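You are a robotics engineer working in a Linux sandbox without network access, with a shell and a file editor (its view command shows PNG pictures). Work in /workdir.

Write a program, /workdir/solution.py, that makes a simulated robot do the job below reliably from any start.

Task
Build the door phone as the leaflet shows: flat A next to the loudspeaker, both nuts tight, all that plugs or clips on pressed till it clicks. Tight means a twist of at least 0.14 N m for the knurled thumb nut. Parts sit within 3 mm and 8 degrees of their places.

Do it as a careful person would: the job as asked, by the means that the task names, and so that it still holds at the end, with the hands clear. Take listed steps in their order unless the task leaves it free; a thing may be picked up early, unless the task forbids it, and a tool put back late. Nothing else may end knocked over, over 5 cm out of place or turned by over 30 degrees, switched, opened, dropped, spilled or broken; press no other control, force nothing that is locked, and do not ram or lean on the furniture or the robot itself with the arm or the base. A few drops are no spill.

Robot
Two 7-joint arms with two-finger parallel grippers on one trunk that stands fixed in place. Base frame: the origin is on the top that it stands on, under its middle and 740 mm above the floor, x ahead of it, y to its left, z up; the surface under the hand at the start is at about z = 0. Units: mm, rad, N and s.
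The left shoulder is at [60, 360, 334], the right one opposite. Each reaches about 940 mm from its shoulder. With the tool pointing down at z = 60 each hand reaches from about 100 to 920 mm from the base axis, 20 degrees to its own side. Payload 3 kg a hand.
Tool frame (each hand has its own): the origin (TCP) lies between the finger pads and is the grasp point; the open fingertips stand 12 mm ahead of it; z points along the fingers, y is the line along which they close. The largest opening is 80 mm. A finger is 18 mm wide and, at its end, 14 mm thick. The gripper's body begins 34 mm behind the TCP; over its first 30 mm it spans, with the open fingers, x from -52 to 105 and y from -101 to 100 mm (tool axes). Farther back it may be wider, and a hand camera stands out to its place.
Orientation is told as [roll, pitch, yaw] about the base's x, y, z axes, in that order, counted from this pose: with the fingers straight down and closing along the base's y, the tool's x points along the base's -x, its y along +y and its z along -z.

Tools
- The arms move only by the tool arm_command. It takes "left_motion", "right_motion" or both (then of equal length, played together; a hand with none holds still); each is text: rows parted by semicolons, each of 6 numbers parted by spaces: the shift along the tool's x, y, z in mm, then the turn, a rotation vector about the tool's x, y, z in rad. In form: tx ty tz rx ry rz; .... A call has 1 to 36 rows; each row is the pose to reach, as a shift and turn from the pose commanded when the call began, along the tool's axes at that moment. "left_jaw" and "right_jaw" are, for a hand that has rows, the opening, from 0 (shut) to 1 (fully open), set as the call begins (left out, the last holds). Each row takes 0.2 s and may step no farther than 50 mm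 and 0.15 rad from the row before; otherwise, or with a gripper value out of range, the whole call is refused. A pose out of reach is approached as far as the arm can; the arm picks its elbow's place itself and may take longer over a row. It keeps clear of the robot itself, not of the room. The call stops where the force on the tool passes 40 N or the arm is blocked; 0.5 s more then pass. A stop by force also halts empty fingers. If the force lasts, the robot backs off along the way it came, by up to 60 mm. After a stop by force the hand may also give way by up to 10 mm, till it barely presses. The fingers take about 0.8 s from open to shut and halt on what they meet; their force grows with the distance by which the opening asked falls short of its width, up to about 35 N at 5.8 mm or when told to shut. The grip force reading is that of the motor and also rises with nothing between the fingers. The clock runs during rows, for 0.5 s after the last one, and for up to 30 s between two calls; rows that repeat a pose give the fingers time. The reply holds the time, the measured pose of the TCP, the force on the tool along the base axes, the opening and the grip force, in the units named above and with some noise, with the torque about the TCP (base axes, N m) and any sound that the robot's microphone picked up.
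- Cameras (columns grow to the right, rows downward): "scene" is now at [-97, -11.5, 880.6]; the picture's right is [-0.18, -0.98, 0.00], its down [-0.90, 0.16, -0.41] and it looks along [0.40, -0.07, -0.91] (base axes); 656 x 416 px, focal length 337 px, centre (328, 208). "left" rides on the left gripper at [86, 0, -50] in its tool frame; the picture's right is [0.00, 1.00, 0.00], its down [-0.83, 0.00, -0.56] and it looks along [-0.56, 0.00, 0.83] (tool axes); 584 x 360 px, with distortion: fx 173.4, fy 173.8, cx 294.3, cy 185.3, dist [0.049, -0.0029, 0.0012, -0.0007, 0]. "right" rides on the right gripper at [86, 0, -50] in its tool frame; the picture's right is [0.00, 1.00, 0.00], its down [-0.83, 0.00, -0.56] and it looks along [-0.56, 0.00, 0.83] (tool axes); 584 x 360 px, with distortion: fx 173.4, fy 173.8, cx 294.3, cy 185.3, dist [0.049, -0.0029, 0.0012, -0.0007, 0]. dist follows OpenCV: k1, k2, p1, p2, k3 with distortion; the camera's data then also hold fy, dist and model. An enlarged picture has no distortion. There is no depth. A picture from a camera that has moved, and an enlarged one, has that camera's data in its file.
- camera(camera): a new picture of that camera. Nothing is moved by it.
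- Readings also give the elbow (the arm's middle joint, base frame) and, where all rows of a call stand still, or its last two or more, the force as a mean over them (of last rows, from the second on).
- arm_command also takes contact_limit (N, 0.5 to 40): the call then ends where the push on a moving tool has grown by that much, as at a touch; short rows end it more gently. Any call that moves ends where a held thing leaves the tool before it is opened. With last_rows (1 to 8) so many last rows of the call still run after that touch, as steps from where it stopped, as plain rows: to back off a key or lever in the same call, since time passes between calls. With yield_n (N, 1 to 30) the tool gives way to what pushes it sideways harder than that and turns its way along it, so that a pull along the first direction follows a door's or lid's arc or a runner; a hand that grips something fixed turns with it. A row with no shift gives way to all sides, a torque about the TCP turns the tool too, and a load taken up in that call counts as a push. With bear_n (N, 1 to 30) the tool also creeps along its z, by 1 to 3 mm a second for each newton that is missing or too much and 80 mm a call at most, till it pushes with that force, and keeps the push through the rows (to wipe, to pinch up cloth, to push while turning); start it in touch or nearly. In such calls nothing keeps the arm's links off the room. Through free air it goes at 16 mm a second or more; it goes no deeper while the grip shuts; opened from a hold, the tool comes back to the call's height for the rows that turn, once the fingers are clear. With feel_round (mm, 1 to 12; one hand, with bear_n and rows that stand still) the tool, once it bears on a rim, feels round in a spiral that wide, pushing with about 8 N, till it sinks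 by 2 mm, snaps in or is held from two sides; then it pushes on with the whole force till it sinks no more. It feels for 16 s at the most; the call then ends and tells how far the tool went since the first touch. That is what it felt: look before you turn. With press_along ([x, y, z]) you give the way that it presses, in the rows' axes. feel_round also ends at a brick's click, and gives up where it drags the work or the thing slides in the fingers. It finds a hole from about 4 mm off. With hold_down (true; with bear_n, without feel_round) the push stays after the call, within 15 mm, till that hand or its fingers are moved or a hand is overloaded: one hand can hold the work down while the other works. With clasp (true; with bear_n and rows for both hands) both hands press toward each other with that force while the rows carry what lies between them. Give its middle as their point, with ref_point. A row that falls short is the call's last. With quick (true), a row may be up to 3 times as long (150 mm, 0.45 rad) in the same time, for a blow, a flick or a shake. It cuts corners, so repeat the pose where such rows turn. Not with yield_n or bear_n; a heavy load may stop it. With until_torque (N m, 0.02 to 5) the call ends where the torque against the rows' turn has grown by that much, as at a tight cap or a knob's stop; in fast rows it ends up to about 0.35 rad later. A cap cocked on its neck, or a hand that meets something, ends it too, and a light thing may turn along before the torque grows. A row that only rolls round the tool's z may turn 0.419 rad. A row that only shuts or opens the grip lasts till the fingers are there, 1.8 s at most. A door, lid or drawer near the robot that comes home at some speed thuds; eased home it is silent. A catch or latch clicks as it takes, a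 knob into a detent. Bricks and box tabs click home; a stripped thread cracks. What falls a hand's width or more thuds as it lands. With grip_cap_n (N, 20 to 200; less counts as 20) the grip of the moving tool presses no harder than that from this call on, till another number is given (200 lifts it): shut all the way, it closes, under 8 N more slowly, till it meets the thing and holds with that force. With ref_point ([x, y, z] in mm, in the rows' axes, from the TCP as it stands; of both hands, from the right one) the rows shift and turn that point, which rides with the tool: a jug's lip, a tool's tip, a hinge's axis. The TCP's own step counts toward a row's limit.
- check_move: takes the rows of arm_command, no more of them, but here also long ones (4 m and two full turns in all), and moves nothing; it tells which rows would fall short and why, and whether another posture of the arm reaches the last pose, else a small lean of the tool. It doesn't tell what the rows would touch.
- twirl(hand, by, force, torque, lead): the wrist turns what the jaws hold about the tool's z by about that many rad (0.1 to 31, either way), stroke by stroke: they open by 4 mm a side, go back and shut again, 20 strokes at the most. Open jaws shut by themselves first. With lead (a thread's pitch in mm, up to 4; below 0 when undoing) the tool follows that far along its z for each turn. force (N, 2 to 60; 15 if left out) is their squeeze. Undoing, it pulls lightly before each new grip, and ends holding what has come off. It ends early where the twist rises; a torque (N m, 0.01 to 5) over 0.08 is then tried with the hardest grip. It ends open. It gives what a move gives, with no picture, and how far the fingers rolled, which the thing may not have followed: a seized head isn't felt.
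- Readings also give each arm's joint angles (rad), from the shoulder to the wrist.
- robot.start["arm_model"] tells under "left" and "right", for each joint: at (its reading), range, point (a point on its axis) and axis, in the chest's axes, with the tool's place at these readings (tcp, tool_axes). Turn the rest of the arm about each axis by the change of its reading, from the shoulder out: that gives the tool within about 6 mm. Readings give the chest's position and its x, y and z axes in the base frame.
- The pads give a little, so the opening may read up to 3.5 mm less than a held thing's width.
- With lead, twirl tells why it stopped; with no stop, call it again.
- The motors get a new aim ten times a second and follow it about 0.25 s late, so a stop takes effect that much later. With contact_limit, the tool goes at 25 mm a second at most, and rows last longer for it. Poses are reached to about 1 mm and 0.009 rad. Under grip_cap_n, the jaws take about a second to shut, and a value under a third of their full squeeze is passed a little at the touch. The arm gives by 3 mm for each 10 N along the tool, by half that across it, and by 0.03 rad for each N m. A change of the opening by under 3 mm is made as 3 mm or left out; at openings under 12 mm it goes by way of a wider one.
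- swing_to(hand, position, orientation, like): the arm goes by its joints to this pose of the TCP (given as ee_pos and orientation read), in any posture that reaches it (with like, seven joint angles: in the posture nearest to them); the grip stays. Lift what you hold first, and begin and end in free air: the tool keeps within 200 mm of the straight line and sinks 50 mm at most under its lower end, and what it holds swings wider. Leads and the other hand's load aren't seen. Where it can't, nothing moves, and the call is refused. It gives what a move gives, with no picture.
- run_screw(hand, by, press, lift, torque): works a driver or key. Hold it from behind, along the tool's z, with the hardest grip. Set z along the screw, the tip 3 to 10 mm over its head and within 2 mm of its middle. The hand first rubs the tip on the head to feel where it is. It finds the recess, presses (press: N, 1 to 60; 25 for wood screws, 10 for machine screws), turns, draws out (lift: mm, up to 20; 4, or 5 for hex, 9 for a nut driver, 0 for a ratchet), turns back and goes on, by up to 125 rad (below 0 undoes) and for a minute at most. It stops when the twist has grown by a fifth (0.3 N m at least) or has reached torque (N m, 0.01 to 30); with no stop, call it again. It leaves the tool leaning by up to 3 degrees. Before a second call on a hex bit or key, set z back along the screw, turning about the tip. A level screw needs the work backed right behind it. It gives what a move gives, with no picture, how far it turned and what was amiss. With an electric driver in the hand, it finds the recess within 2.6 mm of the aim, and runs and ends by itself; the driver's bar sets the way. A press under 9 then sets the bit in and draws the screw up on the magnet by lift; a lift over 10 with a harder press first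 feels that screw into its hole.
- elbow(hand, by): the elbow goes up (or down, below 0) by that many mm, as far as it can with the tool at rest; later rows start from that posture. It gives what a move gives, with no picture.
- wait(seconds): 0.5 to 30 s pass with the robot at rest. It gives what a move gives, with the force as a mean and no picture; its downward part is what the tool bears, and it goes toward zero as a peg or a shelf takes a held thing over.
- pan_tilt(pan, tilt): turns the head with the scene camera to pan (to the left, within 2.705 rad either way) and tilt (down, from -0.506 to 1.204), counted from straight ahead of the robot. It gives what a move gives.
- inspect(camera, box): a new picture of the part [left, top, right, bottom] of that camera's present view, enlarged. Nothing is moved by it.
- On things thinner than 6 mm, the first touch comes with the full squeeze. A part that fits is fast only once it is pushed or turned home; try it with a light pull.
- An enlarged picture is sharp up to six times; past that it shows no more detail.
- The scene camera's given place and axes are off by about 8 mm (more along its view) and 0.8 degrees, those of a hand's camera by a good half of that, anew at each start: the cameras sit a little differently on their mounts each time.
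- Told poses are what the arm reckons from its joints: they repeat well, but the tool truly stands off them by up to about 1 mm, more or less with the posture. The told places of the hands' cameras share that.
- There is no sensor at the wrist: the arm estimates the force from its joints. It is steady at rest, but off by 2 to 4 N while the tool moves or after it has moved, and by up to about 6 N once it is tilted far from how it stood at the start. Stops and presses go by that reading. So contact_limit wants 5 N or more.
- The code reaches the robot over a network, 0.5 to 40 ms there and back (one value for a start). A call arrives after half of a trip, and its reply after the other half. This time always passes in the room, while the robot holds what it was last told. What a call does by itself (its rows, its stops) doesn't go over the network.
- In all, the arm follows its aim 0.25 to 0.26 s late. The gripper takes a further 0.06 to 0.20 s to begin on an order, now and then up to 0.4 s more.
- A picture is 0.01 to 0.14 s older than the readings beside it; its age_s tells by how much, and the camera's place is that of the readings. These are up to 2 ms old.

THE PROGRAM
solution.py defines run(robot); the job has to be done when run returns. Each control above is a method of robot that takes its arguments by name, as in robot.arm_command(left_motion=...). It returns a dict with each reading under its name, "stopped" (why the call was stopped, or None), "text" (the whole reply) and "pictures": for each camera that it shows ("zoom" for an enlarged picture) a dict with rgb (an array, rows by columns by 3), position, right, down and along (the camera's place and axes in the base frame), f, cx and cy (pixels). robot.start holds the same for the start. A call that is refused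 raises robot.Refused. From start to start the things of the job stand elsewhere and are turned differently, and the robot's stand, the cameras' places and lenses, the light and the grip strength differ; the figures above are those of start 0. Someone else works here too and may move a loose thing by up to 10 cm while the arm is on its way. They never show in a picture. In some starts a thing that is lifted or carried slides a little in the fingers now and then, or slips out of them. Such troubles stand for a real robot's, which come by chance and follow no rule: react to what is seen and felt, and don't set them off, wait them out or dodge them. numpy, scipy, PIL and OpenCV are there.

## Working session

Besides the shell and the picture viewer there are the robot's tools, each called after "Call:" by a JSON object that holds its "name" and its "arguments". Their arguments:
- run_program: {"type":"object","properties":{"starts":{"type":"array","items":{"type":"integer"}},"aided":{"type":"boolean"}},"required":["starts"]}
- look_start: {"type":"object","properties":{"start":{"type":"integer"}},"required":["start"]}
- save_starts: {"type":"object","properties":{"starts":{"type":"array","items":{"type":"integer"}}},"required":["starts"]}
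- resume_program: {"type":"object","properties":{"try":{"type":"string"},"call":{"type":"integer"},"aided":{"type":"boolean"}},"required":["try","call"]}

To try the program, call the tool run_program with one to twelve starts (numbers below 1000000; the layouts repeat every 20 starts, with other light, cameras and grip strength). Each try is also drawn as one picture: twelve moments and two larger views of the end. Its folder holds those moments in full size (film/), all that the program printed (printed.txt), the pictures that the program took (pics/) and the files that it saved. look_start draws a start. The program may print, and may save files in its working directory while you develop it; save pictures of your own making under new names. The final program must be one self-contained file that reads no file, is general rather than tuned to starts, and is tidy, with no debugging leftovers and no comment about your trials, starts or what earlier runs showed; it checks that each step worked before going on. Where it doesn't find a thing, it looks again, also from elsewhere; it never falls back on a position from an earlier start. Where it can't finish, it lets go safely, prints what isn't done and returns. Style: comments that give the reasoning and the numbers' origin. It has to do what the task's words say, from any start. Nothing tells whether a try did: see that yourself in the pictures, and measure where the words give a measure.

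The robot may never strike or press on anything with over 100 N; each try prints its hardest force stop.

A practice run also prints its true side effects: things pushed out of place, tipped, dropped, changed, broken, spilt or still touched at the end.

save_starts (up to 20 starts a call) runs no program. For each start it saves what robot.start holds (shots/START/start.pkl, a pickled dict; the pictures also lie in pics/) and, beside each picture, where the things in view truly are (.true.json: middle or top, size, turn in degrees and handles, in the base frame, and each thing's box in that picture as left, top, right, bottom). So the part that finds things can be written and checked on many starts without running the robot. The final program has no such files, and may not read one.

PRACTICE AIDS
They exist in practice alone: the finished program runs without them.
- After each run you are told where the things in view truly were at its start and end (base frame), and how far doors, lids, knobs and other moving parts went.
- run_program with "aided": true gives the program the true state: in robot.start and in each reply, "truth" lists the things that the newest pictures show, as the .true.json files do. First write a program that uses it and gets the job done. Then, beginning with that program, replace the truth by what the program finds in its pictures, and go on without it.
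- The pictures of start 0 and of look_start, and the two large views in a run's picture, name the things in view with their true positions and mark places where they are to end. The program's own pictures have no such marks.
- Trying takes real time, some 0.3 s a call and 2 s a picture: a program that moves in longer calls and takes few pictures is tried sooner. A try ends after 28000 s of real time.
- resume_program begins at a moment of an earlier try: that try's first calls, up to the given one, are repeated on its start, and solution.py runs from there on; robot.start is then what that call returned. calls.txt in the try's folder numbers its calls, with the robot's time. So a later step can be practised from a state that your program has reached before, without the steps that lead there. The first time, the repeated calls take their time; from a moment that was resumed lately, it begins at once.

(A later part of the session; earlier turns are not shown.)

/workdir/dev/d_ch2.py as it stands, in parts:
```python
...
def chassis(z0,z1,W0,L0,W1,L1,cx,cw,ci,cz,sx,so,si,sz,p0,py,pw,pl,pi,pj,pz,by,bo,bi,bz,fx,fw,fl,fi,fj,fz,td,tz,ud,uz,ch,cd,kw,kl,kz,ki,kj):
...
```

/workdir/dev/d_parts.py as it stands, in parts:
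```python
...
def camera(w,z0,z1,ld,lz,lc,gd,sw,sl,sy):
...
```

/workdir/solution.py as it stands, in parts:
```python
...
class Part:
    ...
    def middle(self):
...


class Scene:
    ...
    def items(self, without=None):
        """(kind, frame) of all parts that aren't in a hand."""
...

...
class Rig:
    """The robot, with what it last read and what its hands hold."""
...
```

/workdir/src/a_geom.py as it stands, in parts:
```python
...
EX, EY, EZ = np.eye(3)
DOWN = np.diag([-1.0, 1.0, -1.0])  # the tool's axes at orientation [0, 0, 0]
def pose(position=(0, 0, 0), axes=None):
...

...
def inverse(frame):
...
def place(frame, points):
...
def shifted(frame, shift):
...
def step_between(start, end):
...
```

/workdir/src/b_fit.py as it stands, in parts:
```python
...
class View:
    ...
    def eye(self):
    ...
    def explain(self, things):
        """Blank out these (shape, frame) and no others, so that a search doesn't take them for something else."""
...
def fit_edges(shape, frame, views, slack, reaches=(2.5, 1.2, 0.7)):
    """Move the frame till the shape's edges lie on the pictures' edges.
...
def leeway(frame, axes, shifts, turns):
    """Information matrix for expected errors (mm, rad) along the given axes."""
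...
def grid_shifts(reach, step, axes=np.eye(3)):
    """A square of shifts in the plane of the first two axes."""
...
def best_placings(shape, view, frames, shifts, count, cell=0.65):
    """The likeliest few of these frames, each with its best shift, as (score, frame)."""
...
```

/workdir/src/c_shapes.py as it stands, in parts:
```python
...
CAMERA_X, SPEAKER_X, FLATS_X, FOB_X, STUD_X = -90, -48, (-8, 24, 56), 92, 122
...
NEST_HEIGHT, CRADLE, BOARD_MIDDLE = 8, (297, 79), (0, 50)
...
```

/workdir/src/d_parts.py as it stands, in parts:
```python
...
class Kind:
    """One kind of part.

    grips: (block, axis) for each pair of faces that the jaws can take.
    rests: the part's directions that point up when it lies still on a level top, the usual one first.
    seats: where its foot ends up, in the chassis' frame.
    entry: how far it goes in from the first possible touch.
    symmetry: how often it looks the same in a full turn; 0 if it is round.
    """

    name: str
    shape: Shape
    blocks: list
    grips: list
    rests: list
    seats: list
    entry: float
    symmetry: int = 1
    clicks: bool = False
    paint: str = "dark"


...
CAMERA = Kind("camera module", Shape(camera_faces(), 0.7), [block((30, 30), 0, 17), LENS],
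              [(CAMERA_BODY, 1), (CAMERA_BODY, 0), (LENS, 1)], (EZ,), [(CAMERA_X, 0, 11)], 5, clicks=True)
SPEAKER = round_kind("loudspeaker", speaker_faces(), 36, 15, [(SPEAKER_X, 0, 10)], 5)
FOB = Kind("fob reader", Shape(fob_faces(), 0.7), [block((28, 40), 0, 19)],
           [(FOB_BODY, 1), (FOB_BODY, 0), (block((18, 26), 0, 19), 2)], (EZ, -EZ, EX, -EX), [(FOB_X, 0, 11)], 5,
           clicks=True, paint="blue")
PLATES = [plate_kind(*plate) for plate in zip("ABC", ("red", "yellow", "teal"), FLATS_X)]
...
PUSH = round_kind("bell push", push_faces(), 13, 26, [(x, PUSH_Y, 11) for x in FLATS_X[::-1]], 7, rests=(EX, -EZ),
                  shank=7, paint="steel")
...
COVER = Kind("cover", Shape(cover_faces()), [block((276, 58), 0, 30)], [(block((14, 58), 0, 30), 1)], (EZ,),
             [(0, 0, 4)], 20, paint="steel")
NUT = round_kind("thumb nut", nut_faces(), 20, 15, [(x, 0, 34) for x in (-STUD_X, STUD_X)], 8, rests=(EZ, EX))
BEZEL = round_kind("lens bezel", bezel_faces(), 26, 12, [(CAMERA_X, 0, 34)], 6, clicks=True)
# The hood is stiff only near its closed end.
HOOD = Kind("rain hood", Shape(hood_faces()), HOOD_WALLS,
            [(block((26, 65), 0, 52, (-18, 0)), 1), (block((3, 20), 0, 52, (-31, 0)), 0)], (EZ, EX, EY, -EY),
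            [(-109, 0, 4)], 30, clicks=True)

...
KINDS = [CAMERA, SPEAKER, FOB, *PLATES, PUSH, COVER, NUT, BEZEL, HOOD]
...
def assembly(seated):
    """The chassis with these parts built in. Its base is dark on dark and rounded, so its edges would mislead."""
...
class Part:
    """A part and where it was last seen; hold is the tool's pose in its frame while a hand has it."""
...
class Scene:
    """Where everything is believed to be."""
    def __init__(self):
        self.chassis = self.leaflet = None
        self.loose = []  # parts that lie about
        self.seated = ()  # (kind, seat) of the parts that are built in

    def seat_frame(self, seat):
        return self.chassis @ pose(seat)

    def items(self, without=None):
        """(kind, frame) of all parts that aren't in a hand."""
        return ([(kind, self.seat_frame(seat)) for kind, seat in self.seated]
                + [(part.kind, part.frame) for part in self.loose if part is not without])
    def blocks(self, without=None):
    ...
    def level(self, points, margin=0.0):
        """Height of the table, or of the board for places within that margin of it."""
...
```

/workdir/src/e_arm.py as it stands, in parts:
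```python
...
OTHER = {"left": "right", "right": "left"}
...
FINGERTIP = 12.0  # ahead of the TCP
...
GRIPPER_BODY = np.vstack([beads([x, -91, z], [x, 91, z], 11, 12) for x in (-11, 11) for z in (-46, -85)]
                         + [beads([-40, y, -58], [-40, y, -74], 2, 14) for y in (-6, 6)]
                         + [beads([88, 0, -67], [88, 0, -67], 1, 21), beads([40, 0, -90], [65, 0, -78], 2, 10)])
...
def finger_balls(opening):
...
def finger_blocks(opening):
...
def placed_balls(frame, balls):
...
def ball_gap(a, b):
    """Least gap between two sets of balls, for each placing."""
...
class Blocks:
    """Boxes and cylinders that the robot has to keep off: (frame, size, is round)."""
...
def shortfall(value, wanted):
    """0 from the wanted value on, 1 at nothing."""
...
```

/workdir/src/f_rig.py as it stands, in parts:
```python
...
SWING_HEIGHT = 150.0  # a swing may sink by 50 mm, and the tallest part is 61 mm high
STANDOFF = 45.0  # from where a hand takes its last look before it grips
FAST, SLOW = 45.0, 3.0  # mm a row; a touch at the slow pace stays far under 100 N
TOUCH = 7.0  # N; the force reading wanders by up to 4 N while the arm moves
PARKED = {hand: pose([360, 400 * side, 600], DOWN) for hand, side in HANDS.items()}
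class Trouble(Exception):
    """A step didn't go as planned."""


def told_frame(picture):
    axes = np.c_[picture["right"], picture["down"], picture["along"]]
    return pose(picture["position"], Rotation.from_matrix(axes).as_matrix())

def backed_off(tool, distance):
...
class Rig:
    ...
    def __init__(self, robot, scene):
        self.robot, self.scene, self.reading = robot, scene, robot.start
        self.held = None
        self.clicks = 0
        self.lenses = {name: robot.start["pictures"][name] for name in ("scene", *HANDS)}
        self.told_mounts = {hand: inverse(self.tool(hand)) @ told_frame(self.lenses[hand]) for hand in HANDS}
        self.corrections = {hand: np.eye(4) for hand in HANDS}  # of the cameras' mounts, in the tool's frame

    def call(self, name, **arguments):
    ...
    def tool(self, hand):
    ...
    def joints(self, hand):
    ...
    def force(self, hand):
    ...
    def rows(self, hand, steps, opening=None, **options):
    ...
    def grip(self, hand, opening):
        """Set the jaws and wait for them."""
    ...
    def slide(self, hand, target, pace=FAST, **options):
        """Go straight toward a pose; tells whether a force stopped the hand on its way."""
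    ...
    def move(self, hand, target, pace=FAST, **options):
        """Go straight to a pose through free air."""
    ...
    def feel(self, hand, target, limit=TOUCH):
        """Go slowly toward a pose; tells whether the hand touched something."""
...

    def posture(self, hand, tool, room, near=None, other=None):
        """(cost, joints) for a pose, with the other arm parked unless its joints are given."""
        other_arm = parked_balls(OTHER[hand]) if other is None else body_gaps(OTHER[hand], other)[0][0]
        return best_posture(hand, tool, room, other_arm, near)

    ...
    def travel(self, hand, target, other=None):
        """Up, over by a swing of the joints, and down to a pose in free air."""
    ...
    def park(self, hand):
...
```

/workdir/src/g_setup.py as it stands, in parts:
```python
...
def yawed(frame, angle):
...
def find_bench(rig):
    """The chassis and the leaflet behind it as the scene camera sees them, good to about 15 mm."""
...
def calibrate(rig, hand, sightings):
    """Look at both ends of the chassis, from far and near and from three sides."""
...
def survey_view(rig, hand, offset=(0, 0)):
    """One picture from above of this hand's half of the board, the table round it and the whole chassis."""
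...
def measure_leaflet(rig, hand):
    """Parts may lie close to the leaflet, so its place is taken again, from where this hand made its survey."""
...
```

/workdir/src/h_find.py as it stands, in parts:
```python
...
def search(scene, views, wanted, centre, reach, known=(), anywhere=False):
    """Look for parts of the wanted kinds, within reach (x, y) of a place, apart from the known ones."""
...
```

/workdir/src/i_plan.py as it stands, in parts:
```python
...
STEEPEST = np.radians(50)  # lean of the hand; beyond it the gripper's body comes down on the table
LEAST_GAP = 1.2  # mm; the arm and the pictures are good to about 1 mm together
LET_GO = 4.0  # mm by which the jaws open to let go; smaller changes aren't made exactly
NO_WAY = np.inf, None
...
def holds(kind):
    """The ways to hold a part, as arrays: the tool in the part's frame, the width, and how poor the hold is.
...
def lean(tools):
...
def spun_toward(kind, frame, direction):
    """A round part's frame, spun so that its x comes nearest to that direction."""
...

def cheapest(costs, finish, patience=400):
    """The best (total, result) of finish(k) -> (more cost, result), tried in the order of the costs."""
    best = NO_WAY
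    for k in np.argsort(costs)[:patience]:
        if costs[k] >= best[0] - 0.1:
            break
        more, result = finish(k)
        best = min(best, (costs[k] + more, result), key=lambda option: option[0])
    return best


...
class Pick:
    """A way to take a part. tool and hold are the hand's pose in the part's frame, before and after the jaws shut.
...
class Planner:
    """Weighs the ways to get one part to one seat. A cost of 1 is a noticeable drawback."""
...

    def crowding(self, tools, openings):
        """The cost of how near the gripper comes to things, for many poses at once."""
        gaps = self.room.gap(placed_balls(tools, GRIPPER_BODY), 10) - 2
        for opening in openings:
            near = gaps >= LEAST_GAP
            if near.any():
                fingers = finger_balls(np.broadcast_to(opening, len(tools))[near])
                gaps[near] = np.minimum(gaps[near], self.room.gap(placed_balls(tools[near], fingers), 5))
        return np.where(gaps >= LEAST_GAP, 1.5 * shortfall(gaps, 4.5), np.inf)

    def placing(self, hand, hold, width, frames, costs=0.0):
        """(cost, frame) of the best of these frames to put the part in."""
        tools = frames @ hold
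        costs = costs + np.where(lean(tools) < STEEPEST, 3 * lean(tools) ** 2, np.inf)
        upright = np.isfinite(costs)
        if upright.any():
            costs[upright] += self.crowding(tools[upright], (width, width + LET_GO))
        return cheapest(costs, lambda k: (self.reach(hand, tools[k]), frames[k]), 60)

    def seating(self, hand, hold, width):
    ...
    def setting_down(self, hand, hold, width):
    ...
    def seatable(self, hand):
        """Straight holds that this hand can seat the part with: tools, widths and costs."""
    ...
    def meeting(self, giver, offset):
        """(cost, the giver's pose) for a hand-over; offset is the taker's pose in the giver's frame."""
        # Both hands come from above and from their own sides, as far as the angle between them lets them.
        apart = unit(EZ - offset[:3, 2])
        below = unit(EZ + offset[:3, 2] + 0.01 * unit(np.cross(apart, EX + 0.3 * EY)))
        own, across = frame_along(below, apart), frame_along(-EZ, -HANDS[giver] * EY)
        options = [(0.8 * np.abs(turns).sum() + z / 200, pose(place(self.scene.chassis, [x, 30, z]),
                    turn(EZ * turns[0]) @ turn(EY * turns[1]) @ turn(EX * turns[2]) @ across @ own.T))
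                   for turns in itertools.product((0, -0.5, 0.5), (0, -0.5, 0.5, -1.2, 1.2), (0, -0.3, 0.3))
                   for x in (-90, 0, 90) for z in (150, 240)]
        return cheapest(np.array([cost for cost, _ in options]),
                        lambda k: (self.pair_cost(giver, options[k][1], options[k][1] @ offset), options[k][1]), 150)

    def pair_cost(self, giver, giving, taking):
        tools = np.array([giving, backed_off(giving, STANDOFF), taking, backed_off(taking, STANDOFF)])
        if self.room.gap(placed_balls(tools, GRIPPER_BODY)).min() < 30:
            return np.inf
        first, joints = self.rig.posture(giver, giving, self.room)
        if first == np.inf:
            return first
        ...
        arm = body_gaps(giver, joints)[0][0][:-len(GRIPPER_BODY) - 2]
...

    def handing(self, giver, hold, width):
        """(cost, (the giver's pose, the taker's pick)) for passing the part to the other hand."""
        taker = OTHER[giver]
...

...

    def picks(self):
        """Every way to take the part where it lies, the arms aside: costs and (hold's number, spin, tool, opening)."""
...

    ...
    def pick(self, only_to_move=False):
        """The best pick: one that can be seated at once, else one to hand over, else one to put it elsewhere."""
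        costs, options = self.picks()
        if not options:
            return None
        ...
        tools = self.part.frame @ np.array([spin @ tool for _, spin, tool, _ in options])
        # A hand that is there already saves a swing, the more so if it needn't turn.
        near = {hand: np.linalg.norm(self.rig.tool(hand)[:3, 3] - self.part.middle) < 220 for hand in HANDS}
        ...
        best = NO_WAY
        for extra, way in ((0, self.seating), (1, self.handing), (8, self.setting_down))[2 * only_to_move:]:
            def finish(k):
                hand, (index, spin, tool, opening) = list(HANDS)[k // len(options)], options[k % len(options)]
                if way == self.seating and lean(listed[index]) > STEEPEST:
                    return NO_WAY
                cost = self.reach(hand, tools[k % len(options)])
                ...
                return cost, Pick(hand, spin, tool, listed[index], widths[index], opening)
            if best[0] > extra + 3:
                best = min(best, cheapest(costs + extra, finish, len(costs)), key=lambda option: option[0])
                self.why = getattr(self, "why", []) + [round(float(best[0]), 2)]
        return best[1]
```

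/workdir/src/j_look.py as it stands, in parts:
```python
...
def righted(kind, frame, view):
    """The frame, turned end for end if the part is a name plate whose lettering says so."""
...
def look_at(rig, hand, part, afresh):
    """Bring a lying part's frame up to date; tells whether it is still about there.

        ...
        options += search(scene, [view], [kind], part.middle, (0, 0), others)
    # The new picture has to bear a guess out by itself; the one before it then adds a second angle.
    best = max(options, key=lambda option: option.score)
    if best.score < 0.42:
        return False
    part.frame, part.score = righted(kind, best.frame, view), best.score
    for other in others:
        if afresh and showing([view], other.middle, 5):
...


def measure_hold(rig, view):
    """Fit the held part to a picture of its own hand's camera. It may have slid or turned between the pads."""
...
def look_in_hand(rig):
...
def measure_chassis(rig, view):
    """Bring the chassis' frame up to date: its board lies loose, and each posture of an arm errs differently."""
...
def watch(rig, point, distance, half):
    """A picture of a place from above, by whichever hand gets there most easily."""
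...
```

```bash
cd /workdir && cat > src/k_handle.py <<'EOF'


# ---------------------------------------------------------------------------
# Handling: taking, handing over, setting down and seating a part
# ---------------------------------------------------------------------------

LIGHT_PUSH, FIRM_PUSH = 12.0, 33.0  # N; push fits take up to 25 N, and the arm stops by itself at 40 N


def differs(one, other, shift, angle):
    step = step_between(one, other)
    return np.linalg.norm(step[:3]) > shift or np.linalg.norm(step[3:]) > angle


def close_on(rig, part, pick):
    """From the standoff, feel the way to the part and grip it."""
    hand, target = pick.hand, part.frame @ pick.spin @ pick.tool
    rig.move(hand, backed_off(target, STANDOFF - 5))
    free = rig.force(hand)
    if rig.feel(hand, target):
        rig.ease_off(hand, free, target[:3, 2], 0.6)
    if not differs(rig.tool(hand), target, 3, 0.05):
        rig.grip(hand, 0)
        # The pads give by a good millimetre.
        if abs(rig.opening(hand) + 1.2 - pick.width) < 2.5:
            found = inverse(part.frame @ pick.spin) @ rig.tool(hand)
            part.hand, part.width, part.hold = hand, pick.width, pose(found[:3, 3], pick.hold[:3, :3])
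            rig.held = part
            return
        rig.grip(hand, pick.opening)
    rig.scene.failed.append(target)
    rig.slide(hand, backed_off(rig.tool(hand), STANDOFF))
    raise Trouble(f"the {hand} hand didn't get hold of the {part.kind.name}")


def take(rig, planner, only_to_move=False):
    """Pick a part up. It is looked at from above and again just before the grip, as it may be moved at any time."""
    scene, part, looked = rig.scene, planner.part, False
    for _ in range(5):
        pick = planner.pick(only_to_move)
        if pick is None:
            raise Cramped(f"there is no way to take the {part.kind.name} where it lies")
        hand, planned = pick.hand, part.frame
        target = planned @ pick.spin @ pick.tool
        close = looked and not differs(rig.tool(hand), backed_off(target, HOVER), 80, 0.4)
        if close:
            rig.move(hand, backed_off(target, STANDOFF), opening=pick.opening)
        else:
            rig.travel(hand, backed_off(target, HOVER))
        if not look_at(rig, hand, part, afresh=not close):
            scene.lose(part)
            raise Trouble(f"the {part.kind.name} isn't where it was")
        looked = True
        if close and not differs(planned, part.frame, 2.5, 0.12):
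            close_on(rig, part, pick)
            scene.loose.remove(part)
            # Straight up out of a nest first.
            rig.slide(hand, shifted(rig.tool(hand), (NEST_HEIGHT + 4) * EZ), 6)
            rig.slide(hand, backed_off(rig.tool(hand), STANDOFF))
            look_in_hand(rig)
            return
    raise Trouble(f"the {part.kind.name} looks different each time")


def let_go(rig):
    part, rig.held = rig.held, None
    part.frame = rig.tool(part.hand) @ inverse(part.hold)
    rig.scene.loose.append(part)
    rig.grip(part.hand, part.width + LET_GO)
    rig.slide(part.hand, backed_off(rig.tool(part.hand), STANDOFF), 12)


def set_down(rig, frame):
    part = rig.held
    target = frame @ part.hold
    rig.travel(part.hand, shifted(target, 35 * EZ))
    free = rig.force(part.hand)
    if rig.feel(part.hand, shifted(target, -1.5 * EZ)):
        rig.ease_off(part.hand, free, -EZ)
    let_go(rig)


def hand_over(rig, planner, giving):
    part, giver = rig.held, rig.held.hand
    rig.travel(giver, giving)
    look_in_hand(rig)
    cost, pick = planner.taking(giver, part.hold, part.width, rig.tool(giver))
    if cost == np.inf:
        return
    taker, shape = pick.hand, part.kind.shape
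    rig.travel(taker, backed_off(part.frame @ pick.tool, HOVER), other=rig.joints(giver))
    look_in_hand(rig)
    rig.move(taker, backed_off(part.frame @ pick.tool, STANDOFF), opening=pick.opening)
    # The two arms disagree by up to 2 mm, so the taker goes by its own camera.
    view = rig.view(taker, part.middle, shape.radius + 14)
    view.explain(view.screens)
    starts = [part.frame, best_placings(shape, view, [part.frame], grid_shifts(4, 0.5, view.frame[:3, :3]), 1, 0.4)[0][1]]
    fit = max((fit_edges(shape, start, [view], leeway(start, np.eye(3), [1.0] * 3, [0.03] * 3)) for start in starts),
              key=lambda fit: fit.found)
    part.frame = fit.frame if fit.found > 0.4 else part.frame
    opening = part.width + 2 * LET_GO
    try:
        close_on(rig, part, pick)
    except Trouble:
        rig.slide(taker, backed_off(rig.tool(taker), STANDOFF))
        raise
    rig.grip(giver, opening)
    rig.move(giver, backed_off(rig.tool(giver), HOVER), 15)
    look_in_hand(rig)


def line_up(rig, planner, seated):
    """Bring the held part over its seat. Returns the tool's pose with the part at home, or None if its hold is no good."""
    scene, part = rig.scene, rig.held
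    hand, kind, planned = part.hand, part.kind, part.hold
    spin = inverse(scene.seat_frame(planner.seat)) @ seated

    def over(height):
        return shifted(scene.seat_frame(planner.seat) @ spin @ part.hold, height * EZ)

    # The cover would hide the whole chassis from the camera, so it waits beside it.
    aside = 85 * scene.chassis[:3, 1] * (kind is COVER)
    high = shifted(over(kind.entry + 30), aside)
    if differs(rig.tool(hand), high, 60, 0.3):
        rig.travel(hand, high)
    else:
        rig.move(hand, high)
    look_in_hand(rig)
    if differs(planned, part.hold, 1.5, 0.05):
        return None
    view = rig.view(hand, place(scene.chassis, [*planner.seat[:2], planner.seat[2] + 10]), 40 + kind.shape.radius / 2)
    view.screens.append((kind.shape, part.frame))
    measure_chassis(rig, view)
    rig.move(hand, over(kind.entry + 30))
    if rig.feel(hand, over(kind.entry + 8)):
        raise Trouble(f"something is in the way of the {kind.name}")
    # Part and socket in one picture: what the camera and the arm are off by cancels out.
    view = rig.view(hand, place(rig.tool(hand) @ inverse(part.hold), [0, 0, 3]), kind.shape.radius + 22)
    measure_hold(rig, view)
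    if kind is not COVER:
        measure_chassis(rig, view)
    return over(0)


def insert(rig, home):
    """Lower the held part into its seat with a light push; tells whether it went in."""
    hand, kind = rig.held.hand, rig.held.kind
    free = rig.force(hand)

    def is_in():
        # Heights in the hand are good to about 1 mm.
        return rig.tool(hand)[2, 3] - home[2, 3] < kind.catch + 1.4

    # The joints stick by up to 0.7 mm; each stage makes up for what the last one missed.
    for height in (kind.entry + 4, kind.entry + 1, -1.5):
        if rig.feel(hand, shifted(home, height * EZ)):
            break
    if not is_in():
        rig.press(hand, free, LIGHT_PUSH, home)
    if not is_in():
        rig.ease_off(hand, free, -EZ)
        rig.rows(hand, np.zeros((4, 6)), bear_n=LIGHT_PUSH, feel_round=2.5, press_along=(-rig.tool(hand)[2, :3]).tolist())
    went_in = is_in()
    if went_in and kind is not NUT:
        rig.press(hand, free, FIRM_PUSH if kind.clicks else LIGHT_PUSH, home)
    rig.ease_off(hand, free, -EZ)
    return went_in


def press_home(rig, kind, seat):
    """Press on a part with the fingertips, if it slid in the grip before it clicked."""
    scene = rig.scene
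    # The hood has no lid, so the fingers stand on its side walls.
    x, opening = (-18, 48) if kind is HOOD else (0, 0)
    top = scene.seat_frame(seat) @ pose([x, 0, kind.shape.corners[:, 2].max() + FINGERTIP], DOWN)
    room = Blocks(scene.blocks())
    _, hand, home = min(((rig.posture(hand, yawed(top, yaw), room)[0], hand, yawed(top, yaw))
                         for hand in HANDS for yaw in (0, np.pi)), key=lambda option: option[0])
    rig.travel(hand, shifted(home, 30 * EZ))
    rig.grip(hand, opening)
    free = rig.force(hand)
    rig.feel(hand, shifted(home, -EZ))
    rig.press(hand, free, FIRM_PUSH, home)
    rig.ease_off(hand, free, -EZ)
    rig.slide(hand, shifted(home, STANDOFF * EZ))
    return hand


def tighten(rig, hand, seat):
    """Run a nut down that sits on its stud, and tighten it."""
    # The fingertips stay 2 mm above the lens, which stands 6 mm above the cover: they hold the nut's top 7 mm.
    centre = place(rig.scene.seat_frame(seat), [0, 0, 8 + FINGERTIP])
    for _ in range(4):
        reply = rig.call("twirl", hand=hand, by=20, force=30, torque=0.2, lead=1)
        print(reply["text"][-300:])
        rig.move(hand, pose(centre + 2 * EZ, rig.tool(hand)[:3, :3]), 6)
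        if "twist" in reply["text"]:
            break
    rig.move(hand, pose(centre, rig.tool(hand)[:3, :3]), 6)
    rig.grip(hand, 0)
    for k in range(4):
        print(rig.rows(hand, [[0, 0, 0, 0, 0, 0.1], [0, 0, 0, 0, 0, 0.2], *[[0, 0, 0, 0, 0, 0.2]] * 3])[hand + "_torque"], rig.joints(hand))
    rig.grip(hand, 20 + 2 * LET_GO)
    print(rig.rows(hand, np.zeros((3, 6)))[hand + "_torque"])
    rig.slide(hand, backed_off(rig.tool(hand), STANDOFF), 12)


def sits_right(rig, hand, part, seat):
    """Look whether the part that the hand has just left is in its seat; its frame is brought up to date."""
    scene, kind, before = rig.scene, part.kind, rig.scene.seated
    view = rig.view(hand, place(scene.seat_frame(seat), kind.shape.middle), min(kind.shape.radius + 28, 110))
    scene.seated += ((kind, seat),)
    try:
        measure_chassis(rig, view)
    finally:
        scene.seated = before
    home = spun_toward(kind, scene.seat_frame(seat), view.eye - part.middle)
    if kind is not COVER:
        view.screens.append((assembly(before), scene.chassis))
    fit = fit_edges(kind.shape, home, [view], leeway(home, np.eye(3), [1.5] * 3, [0.05] * 3))
    part.frame, part.score = righted(kind, fit.frame, view), fit.found
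    return fit.found > 0.4 and not differs(home, part.frame, 2.2, 0.09)


def seat_part(rig, planner, seated):
    """Put the held part in its seat, make it fast and check it. It stays in the hand if it has to be taken otherwise."""
    scene, part, seat = rig.scene, rig.held, planner.seat
    hand, kind = part.hand, part.kind
    home = line_up(rig, planner, seated)
    if home is None:
        return
    clicks = rig.clicks
    if not insert(rig, home):
        rig.slide(hand, shifted(home, (kind.entry + 20) * EZ), 12)
        look_in_hand(rig)
        raise Trouble(f"the {kind.name} didn't go in")
    if kind is NUT:
        rig.held = None
        scene.loose.append(part)
        part.frame = scene.seat_frame(seat)
        tighten(rig, hand, seat)
    else:
        let_go(rig)
    if kind.clicks and rig.clicks == clicks:
        hand = press_home(rig, kind, seat)
    if not sits_right(rig, hand, part, seat):
        raise Trouble(f"the {kind.name} doesn't sit right")
    if kind.clicks and rig.clicks == clicks:
        raise Trouble(f"the {kind.name} didn't click")
    scene.loose.remove(part)
    scene.seated += ((kind, seat),)
EOF
cat > src/l_job.py <<'EOF'


# ---------------------------------------------------------------------------
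# The job
# ---------------------------------------------------------------------------

STEPS = [(kind, seat) for kind in KINDS for seat in kind.seats]
ATTEMPTS = 10  # for each step


def missing_kinds(rig):
    """One entry for each part whose whereabouts aren't known."""
    kinds = [kind for kind, _ in STEPS[len(rig.scene.seated):]]
    for part in rig.scene.loose + [rig.held] * bool(rig.held):
        kinds.remove(part.kind)
    return kinds


def survey(rig, views, anywhere=False):
    scene = rig.scene
    scene.loose += search(scene, views, missing_kinds(rig), place(scene.chassis, [0, 23, 0]), (200, 540), scene.loose,
                          anywhere)


def get_ready(rig):
    """Find the bench, calibrate both hands' cameras and find the parts."""
    for hand in HANDS:
        rig.park(hand)
    find_bench(rig)
    sightings, views = [], []
    for hand in HANDS:
        calibrate(rig, hand, sightings)
        views.append(survey_view(rig, hand))
        measure_leaflet(rig, hand)
    survey(rig, views)


def hunt(rig, kind):
    """Look for a part: where it was lost, then all over the bench, each time from somewhere else."""
    scene = rig.scene
    if scene.lost_at is not None:
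        spot, scene.lost_at = np.r_[scene.lost_at[:2], scene.level(scene.lost_at)], None
        view = watch(rig, spot, 300, 140)
        scene.loose += search(scene, [view], missing_kinds(rig), spot, (130, 130), scene.loose)
    for offset, anywhere in (((0, 0), False), ((-70, 60), True), ((60, -60), True)):
        if any(part.kind is kind for part in scene.loose):
            return
        survey(rig, [survey_view(rig, hand, offset) for hand in HANDS], anywhere)
    if not any(part.kind is kind for part in scene.loose):
        raise Trouble(f"the {kind.name} can't be found")


def carry_on(rig, planner, only_to_move=False):
    """Do the next thing with the held part: seat it, else hand it over, else put it where it is easier to take."""
    part = rig.held
    hold = part.hand, part.hold, part.width
    # The margins of the plan were there for the error of the grip, which is known now.
    planner.refresh(least_gap=0.4)
    if not only_to_move:
        cost, seated = planner.seating(*hold)
        if cost < np.inf:
            return seat_part(rig, planner, seated)
        cost, giving = planner.handing(*hold)
        if cost < np.inf:
            return hand_over(rig, planner, giving)
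    cost, frame = planner.setting_down(*hold)
    if cost == np.inf:
        raise Trouble(f"there is no place to put the {part.kind.name}")
    set_down(rig, frame)


def build_in(rig, kind, seat):
    """One step of the leaflet, tried again from whatever state a mishap has left."""
    scene, troubles = rig.scene, 0
    for _ in range(4 * ATTEMPTS):
        try:
            if rig.held:
                carry_on(rig, Planner(rig, rig.held, seat))
            elif any(part.kind is kind for part in scene.loose):
                # The part that was handled last is the last in the list.
                part = [part for part in scene.loose if part.kind is kind][-1]
                take(rig, Planner(rig, part, seat))
            else:
                hunt(rig, kind)
        except Trouble as trouble:
            print(f"{kind.name}: {trouble}")
            troubles += 1
        if (kind, seat) in scene.seated:
            return
        if troubles == ATTEMPTS:
            break
    raise Trouble(f"gave up on the {kind.name}")


def clear_hands(rig):
    if rig.held:
        carry_on(rig, Planner(rig, rig.held, rig.held.kind.seats[0]), only_to_move=True)
    for hand in sorted(HANDS, key=lambda hand: rig.tool(hand)[2, 3]):
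        rig.park(hand)


def run(robot):
    rig = Rig(robot, Scene())
    try:
        get_ready(rig)
        for kind, seat in STEPS:
            build_in(rig, kind, seat)
    except Trouble as trouble:
        print(f"Stopped: {trouble}.")
    try:
        clear_hands(rig)
    except Trouble as trouble:
        print(f"The hands aren't clear: {trouble}.")
    left = [kind.name for kind, _ in STEPS[len(rig.scene.seated):]]
    print("Not built in: " + ", ".join(left) + "." if left else "The door phone is built.")
EOF
```

```text
(no output)
```

```bash
cd /workdir && python3 - <<'EOF'
def sub(p,*pairs):
    s=open(p).read()
    for a,b in pairs:
        assert a in s,(p,a)
        s=s.replace(a,b)
    open(p,'w').write(s)
sub('src/d_parts.py',
('''    entry: how far it goes in from the first possible touch.
''','''    entry: how far it goes in from the first possible touch.
    catch: from how far above its seat a light push no longer takes it down.
'''),
('''    entry: float
''','''    entry: float
    catch: float = 0.0
'''),
("[(CAMERA_X, 0, 11)], 5, clicks=True)","[(CAMERA_X, 0, 11)], 5, 3, clicks=True)"),
("[(FOB_X, 0, 11)], 5,\n           clicks=True","[(FOB_X, 0, 11)], 5,\n           2, clicks=True"),
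("8, rests=(EZ, EX))","8, (EZ, EX), catch=5)"),
("[(CAMERA_X, 0, 34)], 6, clicks=True)","[(CAMERA_X, 0, 34)], 6, catch=3, clicks=True)"),
("[(-109, 0, 4)], 30, clicks=True)","[(-109, 0, 4)], 30, 25, clicks=True)"),
('''        self.seated = ()  # (kind, seat) of the parts that are built in
''','''        self.seated = ()  # (kind, seat) of the parts that are built in
        self.lost_at = None  # where a part was last before it went missing
        self.failed = []  # tool poses at which a grip came to nothing

    def lose(self, part):
        self.loose = [other for other in self.loose if other is not part]
        self.lost_at = part.middle
'''))
sub('src/f_rig.py',
('''STANDOFF = 45.0  # from where a hand takes its last look before it grips
''','''HOVER, STANDOFF = 95.0, 45.0  # from where a hand takes its first and its last look before it grips
STIFFNESS = 3.3  # N for each mm that the arm gives along the tool
'''),
('''    """A step didn't go as planned."""
''','''    """A step didn't go as planned."""


class Cramped(Trouble):
    """The fingers have no room beside a part."""
'''),
('''            self.held = None
            raise Trouble''','''            self.held, part.frame = None, self.tool(part.hand) @ inverse(part.hold)
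            self.scene.lose(part)
            raise Trouble'''),
('''    def posture(self, hand''','''    def creep(self, hand, shift):
        step = np.r_[shift @ self.tool(hand)[:3, :3], 0, 0, 0]
        return self.rows(hand, [step / 2, step, step, step])

    def press(self, hand, free, force, home):
        """Push down in steps till that force is reached or something clicks; free is the force read before the touch."""
        clicks = self.clicks
        for _ in range(8):
            missing = force - (self.force(hand) - free)[2]
            # Once the hand is well below where it should end, the part is sliding between the pads.
            if missing < 2 or self.clicks > clicks or self.tool(hand)[2, 3] < home[2, 3] - 2:
                return
            if self.creep(hand, -EZ * min(missing / (STIFFNESS + 0.5), 2.5))["stopped"]:
                return

    def ease_off(self, hand, free, direction, clearance=0.0):
        """Take back a push: after a touch the arm's aim lies deeper than the hand, by as much as the arm gives."""
        push = -(self.force(hand) - free) @ direction
        if push > 3 or clearance:
            self.creep(hand, -direction * (max(push, 0) / STIFFNESS + clearance))

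    def posture(self, hand'''))
sub('src/j_look.py',
("    part.frame, part.score = righted(kind, best.frame, view), best.score\n",
 "    part.frame, part.score = spun_toward(kind, righted(kind, best.frame, view), part.frame[:3, 0]), best.score\n"),
("    # The new picture has to bear a guess out by itself; the one before it then adds a second angle.\n",""))
s=open('src/i_plan.py').read()
a=s.index('    def handing(self'); b=s.index('    def picks(self)')
s=s[:a]+'''    def takers(self, giver, hold, width):
        """The other hand's holds that leave the giver room: costs, picks, and the taker's poses in the giver's frame."""
        taker, least = OTHER[giver], 1.0 if hold is self.part.hold else 2.0
        tools, widths, costs = self.seatable(taker)
        offsets, gaps = inverse(hold) @ tools, np.full(len(tools), np.inf)
        fingers = Blocks(finger_blocks(width) + finger_blocks(width + 2 * LET_GO))
        # Fingers against fingers, the taker's body against the giver's fingers, and all of it against the giver's body.
        for gap in (lambda k: fingers.gap(placed_balls(offsets[k], finger_balls(widths[k])), 6),
                    lambda k: fingers.gap(placed_balls(offsets[k], finger_balls(widths[k] + 10)), 6),
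                    lambda k: fingers.gap(placed_balls(offsets[k], GRIPPER_BODY)) - 8,
                    lambda k: ball_gap(placed_balls(offsets[k], finger_balls(widths[k] + 10)[:, ::8]), GRIPPER_BODY) - 8,
                    lambda k: ball_gap(placed_balls(offsets[k], GRIPPER_BODY), GRIPPER_BODY) - 8):
            left = np.flatnonzero(gaps >= least)
            if len(left):
                gaps[left] = np.minimum(gaps[left], gap(left))
        picks = [Pick(taker, np.eye(4), tool, tool, width, width + 10) for tool, width in zip(tools, widths)]
        return costs + np.where(gaps >= least, 2 * shortfall(gaps, 5), np.inf), picks, offsets

    def handing(self, giver, hold, width):
        """(cost, the giver's pose) for passing the part to the other hand."""
        if lean(hold) < 1:
            return NO_WAY
        costs, _, offsets = self.takers(giver, hold, width)
        return cheapest(costs, lambda k: self.meeting(giver, offsets[k]), 12)

    def taking(self, giver, hold, width, giving):
        """(cost, the other hand's pick) with the giver at that pose."""
        costs, picks, offsets = self.takers(giver, hold, width)
        return cheapest(costs, lambda k: (self.pair_cost(giver, giving, giving @ offsets[k]), picks[k]), 40)

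'''+s[b:]
open('src/i_plan.py','w').write(s)
sub('src/i_plan.py',
("    def crowding(self, tools, openings):","    def crowding(self, tools, openings, least=LEAST_GAP):"),
("near = gaps >= LEAST_GAP","near = gaps >= least"),
("np.where(gaps >= LEAST_GAP, 1.5","np.where(gaps >= least, 1.5"),
("            costs[upright] += self.crowding(tools[upright], (width, width + LET_GO))",
 "            # The margin is there for the error of a grip; a hold that has been measured needs less.\n            least = LEAST_GAP / 3 if hold is self.part.hold else LEAST_GAP\n            costs[upright] += self.crowding(tools[upright], (width, width + LET_GO), least)"),
("backed_off(giving, STANDOFF), taking, backed_off(taking, STANDOFF)","backed_off(giving, HOVER), taking, backed_off(taking, HOVER)"),
('''        costs, options = self.picks()
''','''        self.room = Blocks(self.scene.blocks(without=self.part))
        costs, options = self.picks()
'''),
('''        # A hand that is there already''','''        for failed in self.scene.failed:
            costs += 1.5 * (np.abs((tools - failed)[:, :3] * [30, 30, 30, 1]).max((1, 2)) < 6)
        # A hand that is there already'''),
('''                self.why = getattr(self, "why", []) + [round(float(best[0]), 2)]
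''',''))
EOF
cat > dev/t_prof.py <<'EOF'
from lib import *
import cProfile,pstats
class FakeRig(Rig):
    def __init__(self,scene): self.scene=scene
    def tool(self,h): return PARKED[h]
D=pickle.load(open(f'/workdir/dev/set12.pkl','rb')); sc=Scene(); sc.chassis,sc.leaflet=D['chassis'],D['leaflet']
sc.loose=[Part(KINDS[k],f) for k,f in pickle.load(open(f'/workdir/dev/found12.pkl','rb'))]; rig=FakeRig(sc)
for kind in KINDS[:6]:
    sc.seated+=((kind,kind.seats[0]),); sc.loose=[p for p in sc.loose if p.kind is not kind]
p=[p for p in sc.loose if p.kind is PUSH][1]; holds(PUSH)
P=Planner(rig,p,PUSH.seats[1]); pr=cProfile.Profile(); pr.enable(); k=P.pick(); pr.disable()
pstats.Stats(pr).sort_stats('cumtime').print_stats(22); t=time.time(); P.pick(); print('again',time.time()-t)
EOF
cd dev; OPENBLAS_NUM_THREADS=1 python3 t_prof.py | grep -E "string|again" | awk '{print $1,$2,$4,$6}'
```

```text
1 0.003 24.796 <string>:1825(pick)
622/2 0.024 23.647 <string>:1623(cheapest)
6832 0.020 23.632 <string>:1841(finish)
6867/6430 0.021 23.590 <string>:1636(lookup)
502 0.027 22.417 <string>:1819(onward)
492 0.006 22.350 <string>:1785(handing)
224 0.000 14.853 <string>:1790(<lambda>)
28 0.071 14.848 <string>:1742(meeting)
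2922 0.014 14.612 <string>:1754(<lambda>)
2922 0.024 14.598 <string>:1756(pair_cost)
7738 0.401 12.896 <string>:1010(best_posture)
10301 0.016 10.559 <string>:987(gap)
10301 2.246 10.502 <string>:975(gaps)
482 0.222 7.466 <string>:1767(takers)
6519 0.013 6.625 <string>:1765(<genexpr>)
3390 0.011 6.296 <string>:1163(posture)
482 0.009 5.964 <string>:1774(<lambda>)
8447 0.109 5.654 <string>:1000(body_gaps)
41031 3.126 3.893 <string>:969(distance)
8447 0.305 3.591 <string>:928(arm_balls)
again 1.1443114280700684  
```

```bash
cd /workdir && cat > dev/ed.py <<'EOF'
def sub(p,*pairs):
    p='/workdir/'+p; s=open(p).read()
    for a,b in pairs:
        assert a in s,(p,a)
        s=s.replace(a,b)
    open(p,'w').write(s)
def between(p,a,b,new):
    p='/workdir/'+p; s=open(p).read(); i=s.index(a); j=s.index(b,i) if b else len(s); open(p,'w').write(s[:i]+new+s[j:])
EOF
cd dev && python3 - <<'EOF'
from ed import *
sub('src/i_plan.py',
('''def cheapest(costs, finish, patience=400):
    """The best (total, result) of finish(k) -> (more cost, result), tried in the order of the costs."""''',
'''def cheapest(costs, finish, patience=400, floor=0.1):
    """The best (total, result) of finish(k) -> (more cost, result), tried in the order of the costs.

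    floor is about the least that finish adds.
    """'''),
("best[0] - 0.1:","best[0] - floor:"),
("options[k][1]), 150)","options[k][1]), 90, 1.0)"),
("self.meeting(giver, offsets[k]), 12)","self.meeting(giver, offsets[k]), 10, 2.2)"),
("        for extra, way in ((0, self.seating), (1, self.handing), (8, self.setting_down))[2 * only_to_move:]:",
 "        ways = (self.seating, 0, 0.2), (self.handing, 1, 3.5), (self.setting_down, 8, 0.6)\n        for way, extra, floor in ways[2 * only_to_move:]:"),
("if best[0] > extra + 3:","if best[0] > extra + floor:"),
("cheapest(costs + extra, finish, len(costs))","cheapest(costs + extra, finish, len(costs), floor)"),
('''                if way == self.seating and lean(listed[index]) > STEEPEST:
''','''                # Holds from above are seated, holds from the side or from below handed over.
                if way == (self.seating if lean(listed[index]) > STEEPEST else self.handing):
'''),
('''        if lean(hold) < 1:
            return NO_WAY
''',''))
EOF
OPENBLAS_NUM_THREADS=1 python3 t_prof.py | grep -E "string|again" | awk '{print $1,$2,$4,$6}' | sed -n '1p;$p'
cat > log.py <<'EOF'
# dev wrapper: logs, records views, saves states for resume
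import pickle,time,traceback
np.set_printoptions(precision=2,suppress=True,linewidth=170)
class G: n=0; views=[]; states={}; truth=[]; t0=time.time(); depth=0; rig=None; picture=None
RESUME=globals().get('RESUME'); LIMIT=globals().get('LIMIT',99)
def say(*a): print('%4d %4.0f'%(G.n,G.rig.reading['time_s']),'  '*G.depth+' '.join(str(x) for x in a),flush=True)
_call=Rig.call
def _c(self,name,**a):
    G.n+=1
    try: r=_call(self,name,**a)
    except Trouble as t:
        say('REFUSED',str(t)[:150],{k:np.round(x,2) if not isinstance(x,str) else x[:30] for k,x in a.items()},'from',self.joints(a.get('hand','left'))); raise
    if name=='inspect': G.picture=r['pictures']['zoom']; G.truth=r.get('truth') or []
    extra=[l for l in r['text'].split('\n') if not l.startswith(('left_','right_','chest','head ','time','stops so')) and 'joints allow' not in l and name!='inspect']
    if extra:
        h=a.get('hand') or ('left' if 'left_motion' in a else 'right')
        say('>',name[:5],h[0],self.tool(h)[:3,3].round(1),'F',self.force(h),' / '.join(extra).replace('the force on the tool changed by as much as was asked; the commanded pose now lies on the row\'s line','TOUCH')[:260])
    return r
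Rig.call=_c
_view=Rig.view
def _v(self,camera,point,half):
    v=_view(self,camera,point,half); P=dict(G.picture); P['rgb']=cv2.imencode('.jpg',P['rgb'],[1,97])[1]
    G.views.append(dict(n=G.n,camera=camera,point=point,half=half,picture=P,frame=v.frame,truth=G.truth,reading={k:x for k,x in self.reading.items() if k not in('pictures','text','truth')},state=state(self)))
    return v
Rig.view=_v
def pp(p): return None if p is None else dict(p.__dict__,kind=KINDS.index(p.kind))
def state(rig):
    s=rig.scene
    return dict(chassis=s.chassis,leaflet=s.leaflet,loose=[pp(p) for p in s.loose],seated=[(KINDS.index(k),x) for k,x in s.seated],held=pp(rig.held),corr=dict(rig.corrections),lost_at=s.lost_at,failed=list(s.failed))
def restore(rig,d):
    s=rig.scene; P=lambda p:None if p is None else Part(**dict(p,kind=KINDS[p['kind']]))
    s.chassis,s.leaflet,s.loose,s.seated,rig.held,rig.corrections=d['chassis'],d['leaflet'],[P(p) for p in d['loose']],tuple((KINDS[k],x) for k,x in d['seated']),P(d['held']),d['corr']
    s.lost_at,s.failed=d['lost_at'],d['failed']
def terr(p):
    n={'name plate A':'red','name plate B':'yellow','name plate C':'teal'}.get(p.kind.name,p.kind.name); c=[t for t in G.truth if n in t['name']]
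    if not c: return ''
    t=min(c,key=lambda t:np.linalg.norm(p.middle-t['centre'])); yaw=np.degrees(np.arctan2(p.frame[1,0],p.frame[0,0]))
    return 'err%s tilt %d/%d'%((p.middle-t['centre']).round(1),np.degrees(np.arccos(np.clip(p.frame[2,2],-1,1))),t['tilt'])+(' yaw %d/%d'%(yaw,t['yaw']) if p.kind.symmetry else '')
def wrap(name,after=None,before=None):
    f=globals()[name]
    def g(*a,**k):
        x=before(*a,**k) if before else None
        r=f(*a,**k)
        if after: after(r,x,*a,**k)
        return r
    globals()[name]=g
def mark(rig,*a,**k): G.states[G.n]=state(rig)
wrap('look_at',lambda r,x,rig,hand,part,afresh:say('look',hand[0],afresh,r,'%.2f'%part.score,part.middle.round(1),'moved %.1f'%np.linalg.norm(part.middle-x),terr(part)),lambda rig,hand,part,afresh:part.middle)
wrap('measure_hold',lambda r,x,rig,view:say('hold %.2f'%rig.held.score,'change',step_between(inverse(x),inverse(rig.held.hold)),terr(rig.held)),lambda rig,view:rig.held.hold)
wrap('measure_chassis',lambda r,x,rig,view:say('chassis',rig.scene.chassis[:3,3],'change',step_between(x,rig.scene.chassis)[:3],'%.2f/%d'%(G.fit.found,G.fit.length)),lambda rig,view:rig.scene.chassis)
wrap('track',lambda r,x,*a,**k:setattr(G,'fit',r))
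wrap('close_on',lambda r,x,rig,part,pick:say('gripped',pick.hand[0],'w%.1f/%d'%(rig.opening(pick.hand),pick.width),'open +%.1f'%(pick.opening-pick.width),'lean %d/%d'%(np.degrees(lean(rig.tool(pick.hand))),np.degrees(lean(pick.hold))),pick.hold[:3,3]))
wrap('insert',lambda r,x,rig,home:say('inserted',r,(rig.tool(rig.held.hand)-home)[:3,3],'F',rig.force(rig.held.hand)))
wrap('sits_right',lambda r,x,rig,hand,part,seat:say('SITS',r,'%.2f'%part.score,place(inverse(rig.scene.seat_frame(seat)),part.frame[:3,3]),terr(part)))
wrap('survey',lambda r,x,rig,*a:say('survey: missing',[k.name for k in missing_kinds(rig)],'low',[(p.kind.name,round(float(p.score),2)) for p in rig.scene.loose if p.score<.5]))
for _n in ('take','carry_on','hunt'): wrap(_n,None,mark)
for _n in ('take','set_down','hand_over','seat_part','hunt','press_home'): wrap(_n,None,lambda rig,*a,_n=_n,**k:say('==',_n,a[0].kind.name if a and hasattr(a[0],'kind') else '','(%ds)'%(time.time()-G.t0)))
_press=Rig.press
def _p(self,hand,free,force,home):
    _press(self,hand,free,force,home); say('pressed',force,'F',self.force(hand)-free,'left %.1f'%(self.tool(hand)[2,3]-home[2,3]))
Rig.press=_p
_build=build_in
def build_in(rig,kind,seat):
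    if (kind,seat) in rig.scene.seated: return
    if len(rig.scene.seated)>=LIMIT: raise Trouble('limit')
    _build(rig,kind,seat)
_init=Rig.__init__; _ready=get_ready
def _i(self,robot,scene):
    G.rig=self
    if not RESUME: return _init(self,robot,scene)
    D=pickle.load(open('/workdir/runs/%s/log.pkl'%RESUME[0],'rb')); G.n=RESUME[1]
    self.robot,self.scene,self.reading,self.held,self.clicks=robot,scene,robot.start,None,0
    self.lenses,self.told_mounts=D['lenses'],D['told']; restore(self,D['states'][RESUME[1]])
Rig.__init__=_i
def get_ready(rig):
    if not RESUME: _ready(rig)
_run=run
def run(robot):
    try: _run(robot)
    finally:
        pickle.dump(dict(views=G.views,states=G.states,lenses=G.rig.lenses,told=G.rig.told_mounts),open('log.pkl','wb')); say('end (%ds)'%(time.time()-G.t0))
EOF
cat > mk.sh <<'EOF'
# mk.sh [LIMIT] [RUN CALL]: build solution.py with the dev wrapper
cd /workdir; echo "LIMIT=${1:-99}" > /tmp/opt.py; [ -n "$2" ] && echo "RESUME=('$2',$3)" >> /tmp/opt.py
python3 dev/build.py /tmp/opt.py dev/log.py $EXTRA && python3 -m pyflakes solution.py 2>/dev/null | head; wc -l solution.py
EOF
cat build.py; bash mk.sh 6
```

```text
1 0.002 4.849 <string>:1826(pick)
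again 1.1337392330169678  
import glob,sys
def source(skip=()):
    return ''.join(open(f).read() for f in sorted(glob.glob('/workdir/src/[a-z]*.py')) if not any(s in f for s in skip))
if __name__=='__main__':
    open('/workdir/solution.py','w').write(source()+''.join('\n\n'+open(f).read() for f in sys.argv[1:]))
2430 solution.py
```

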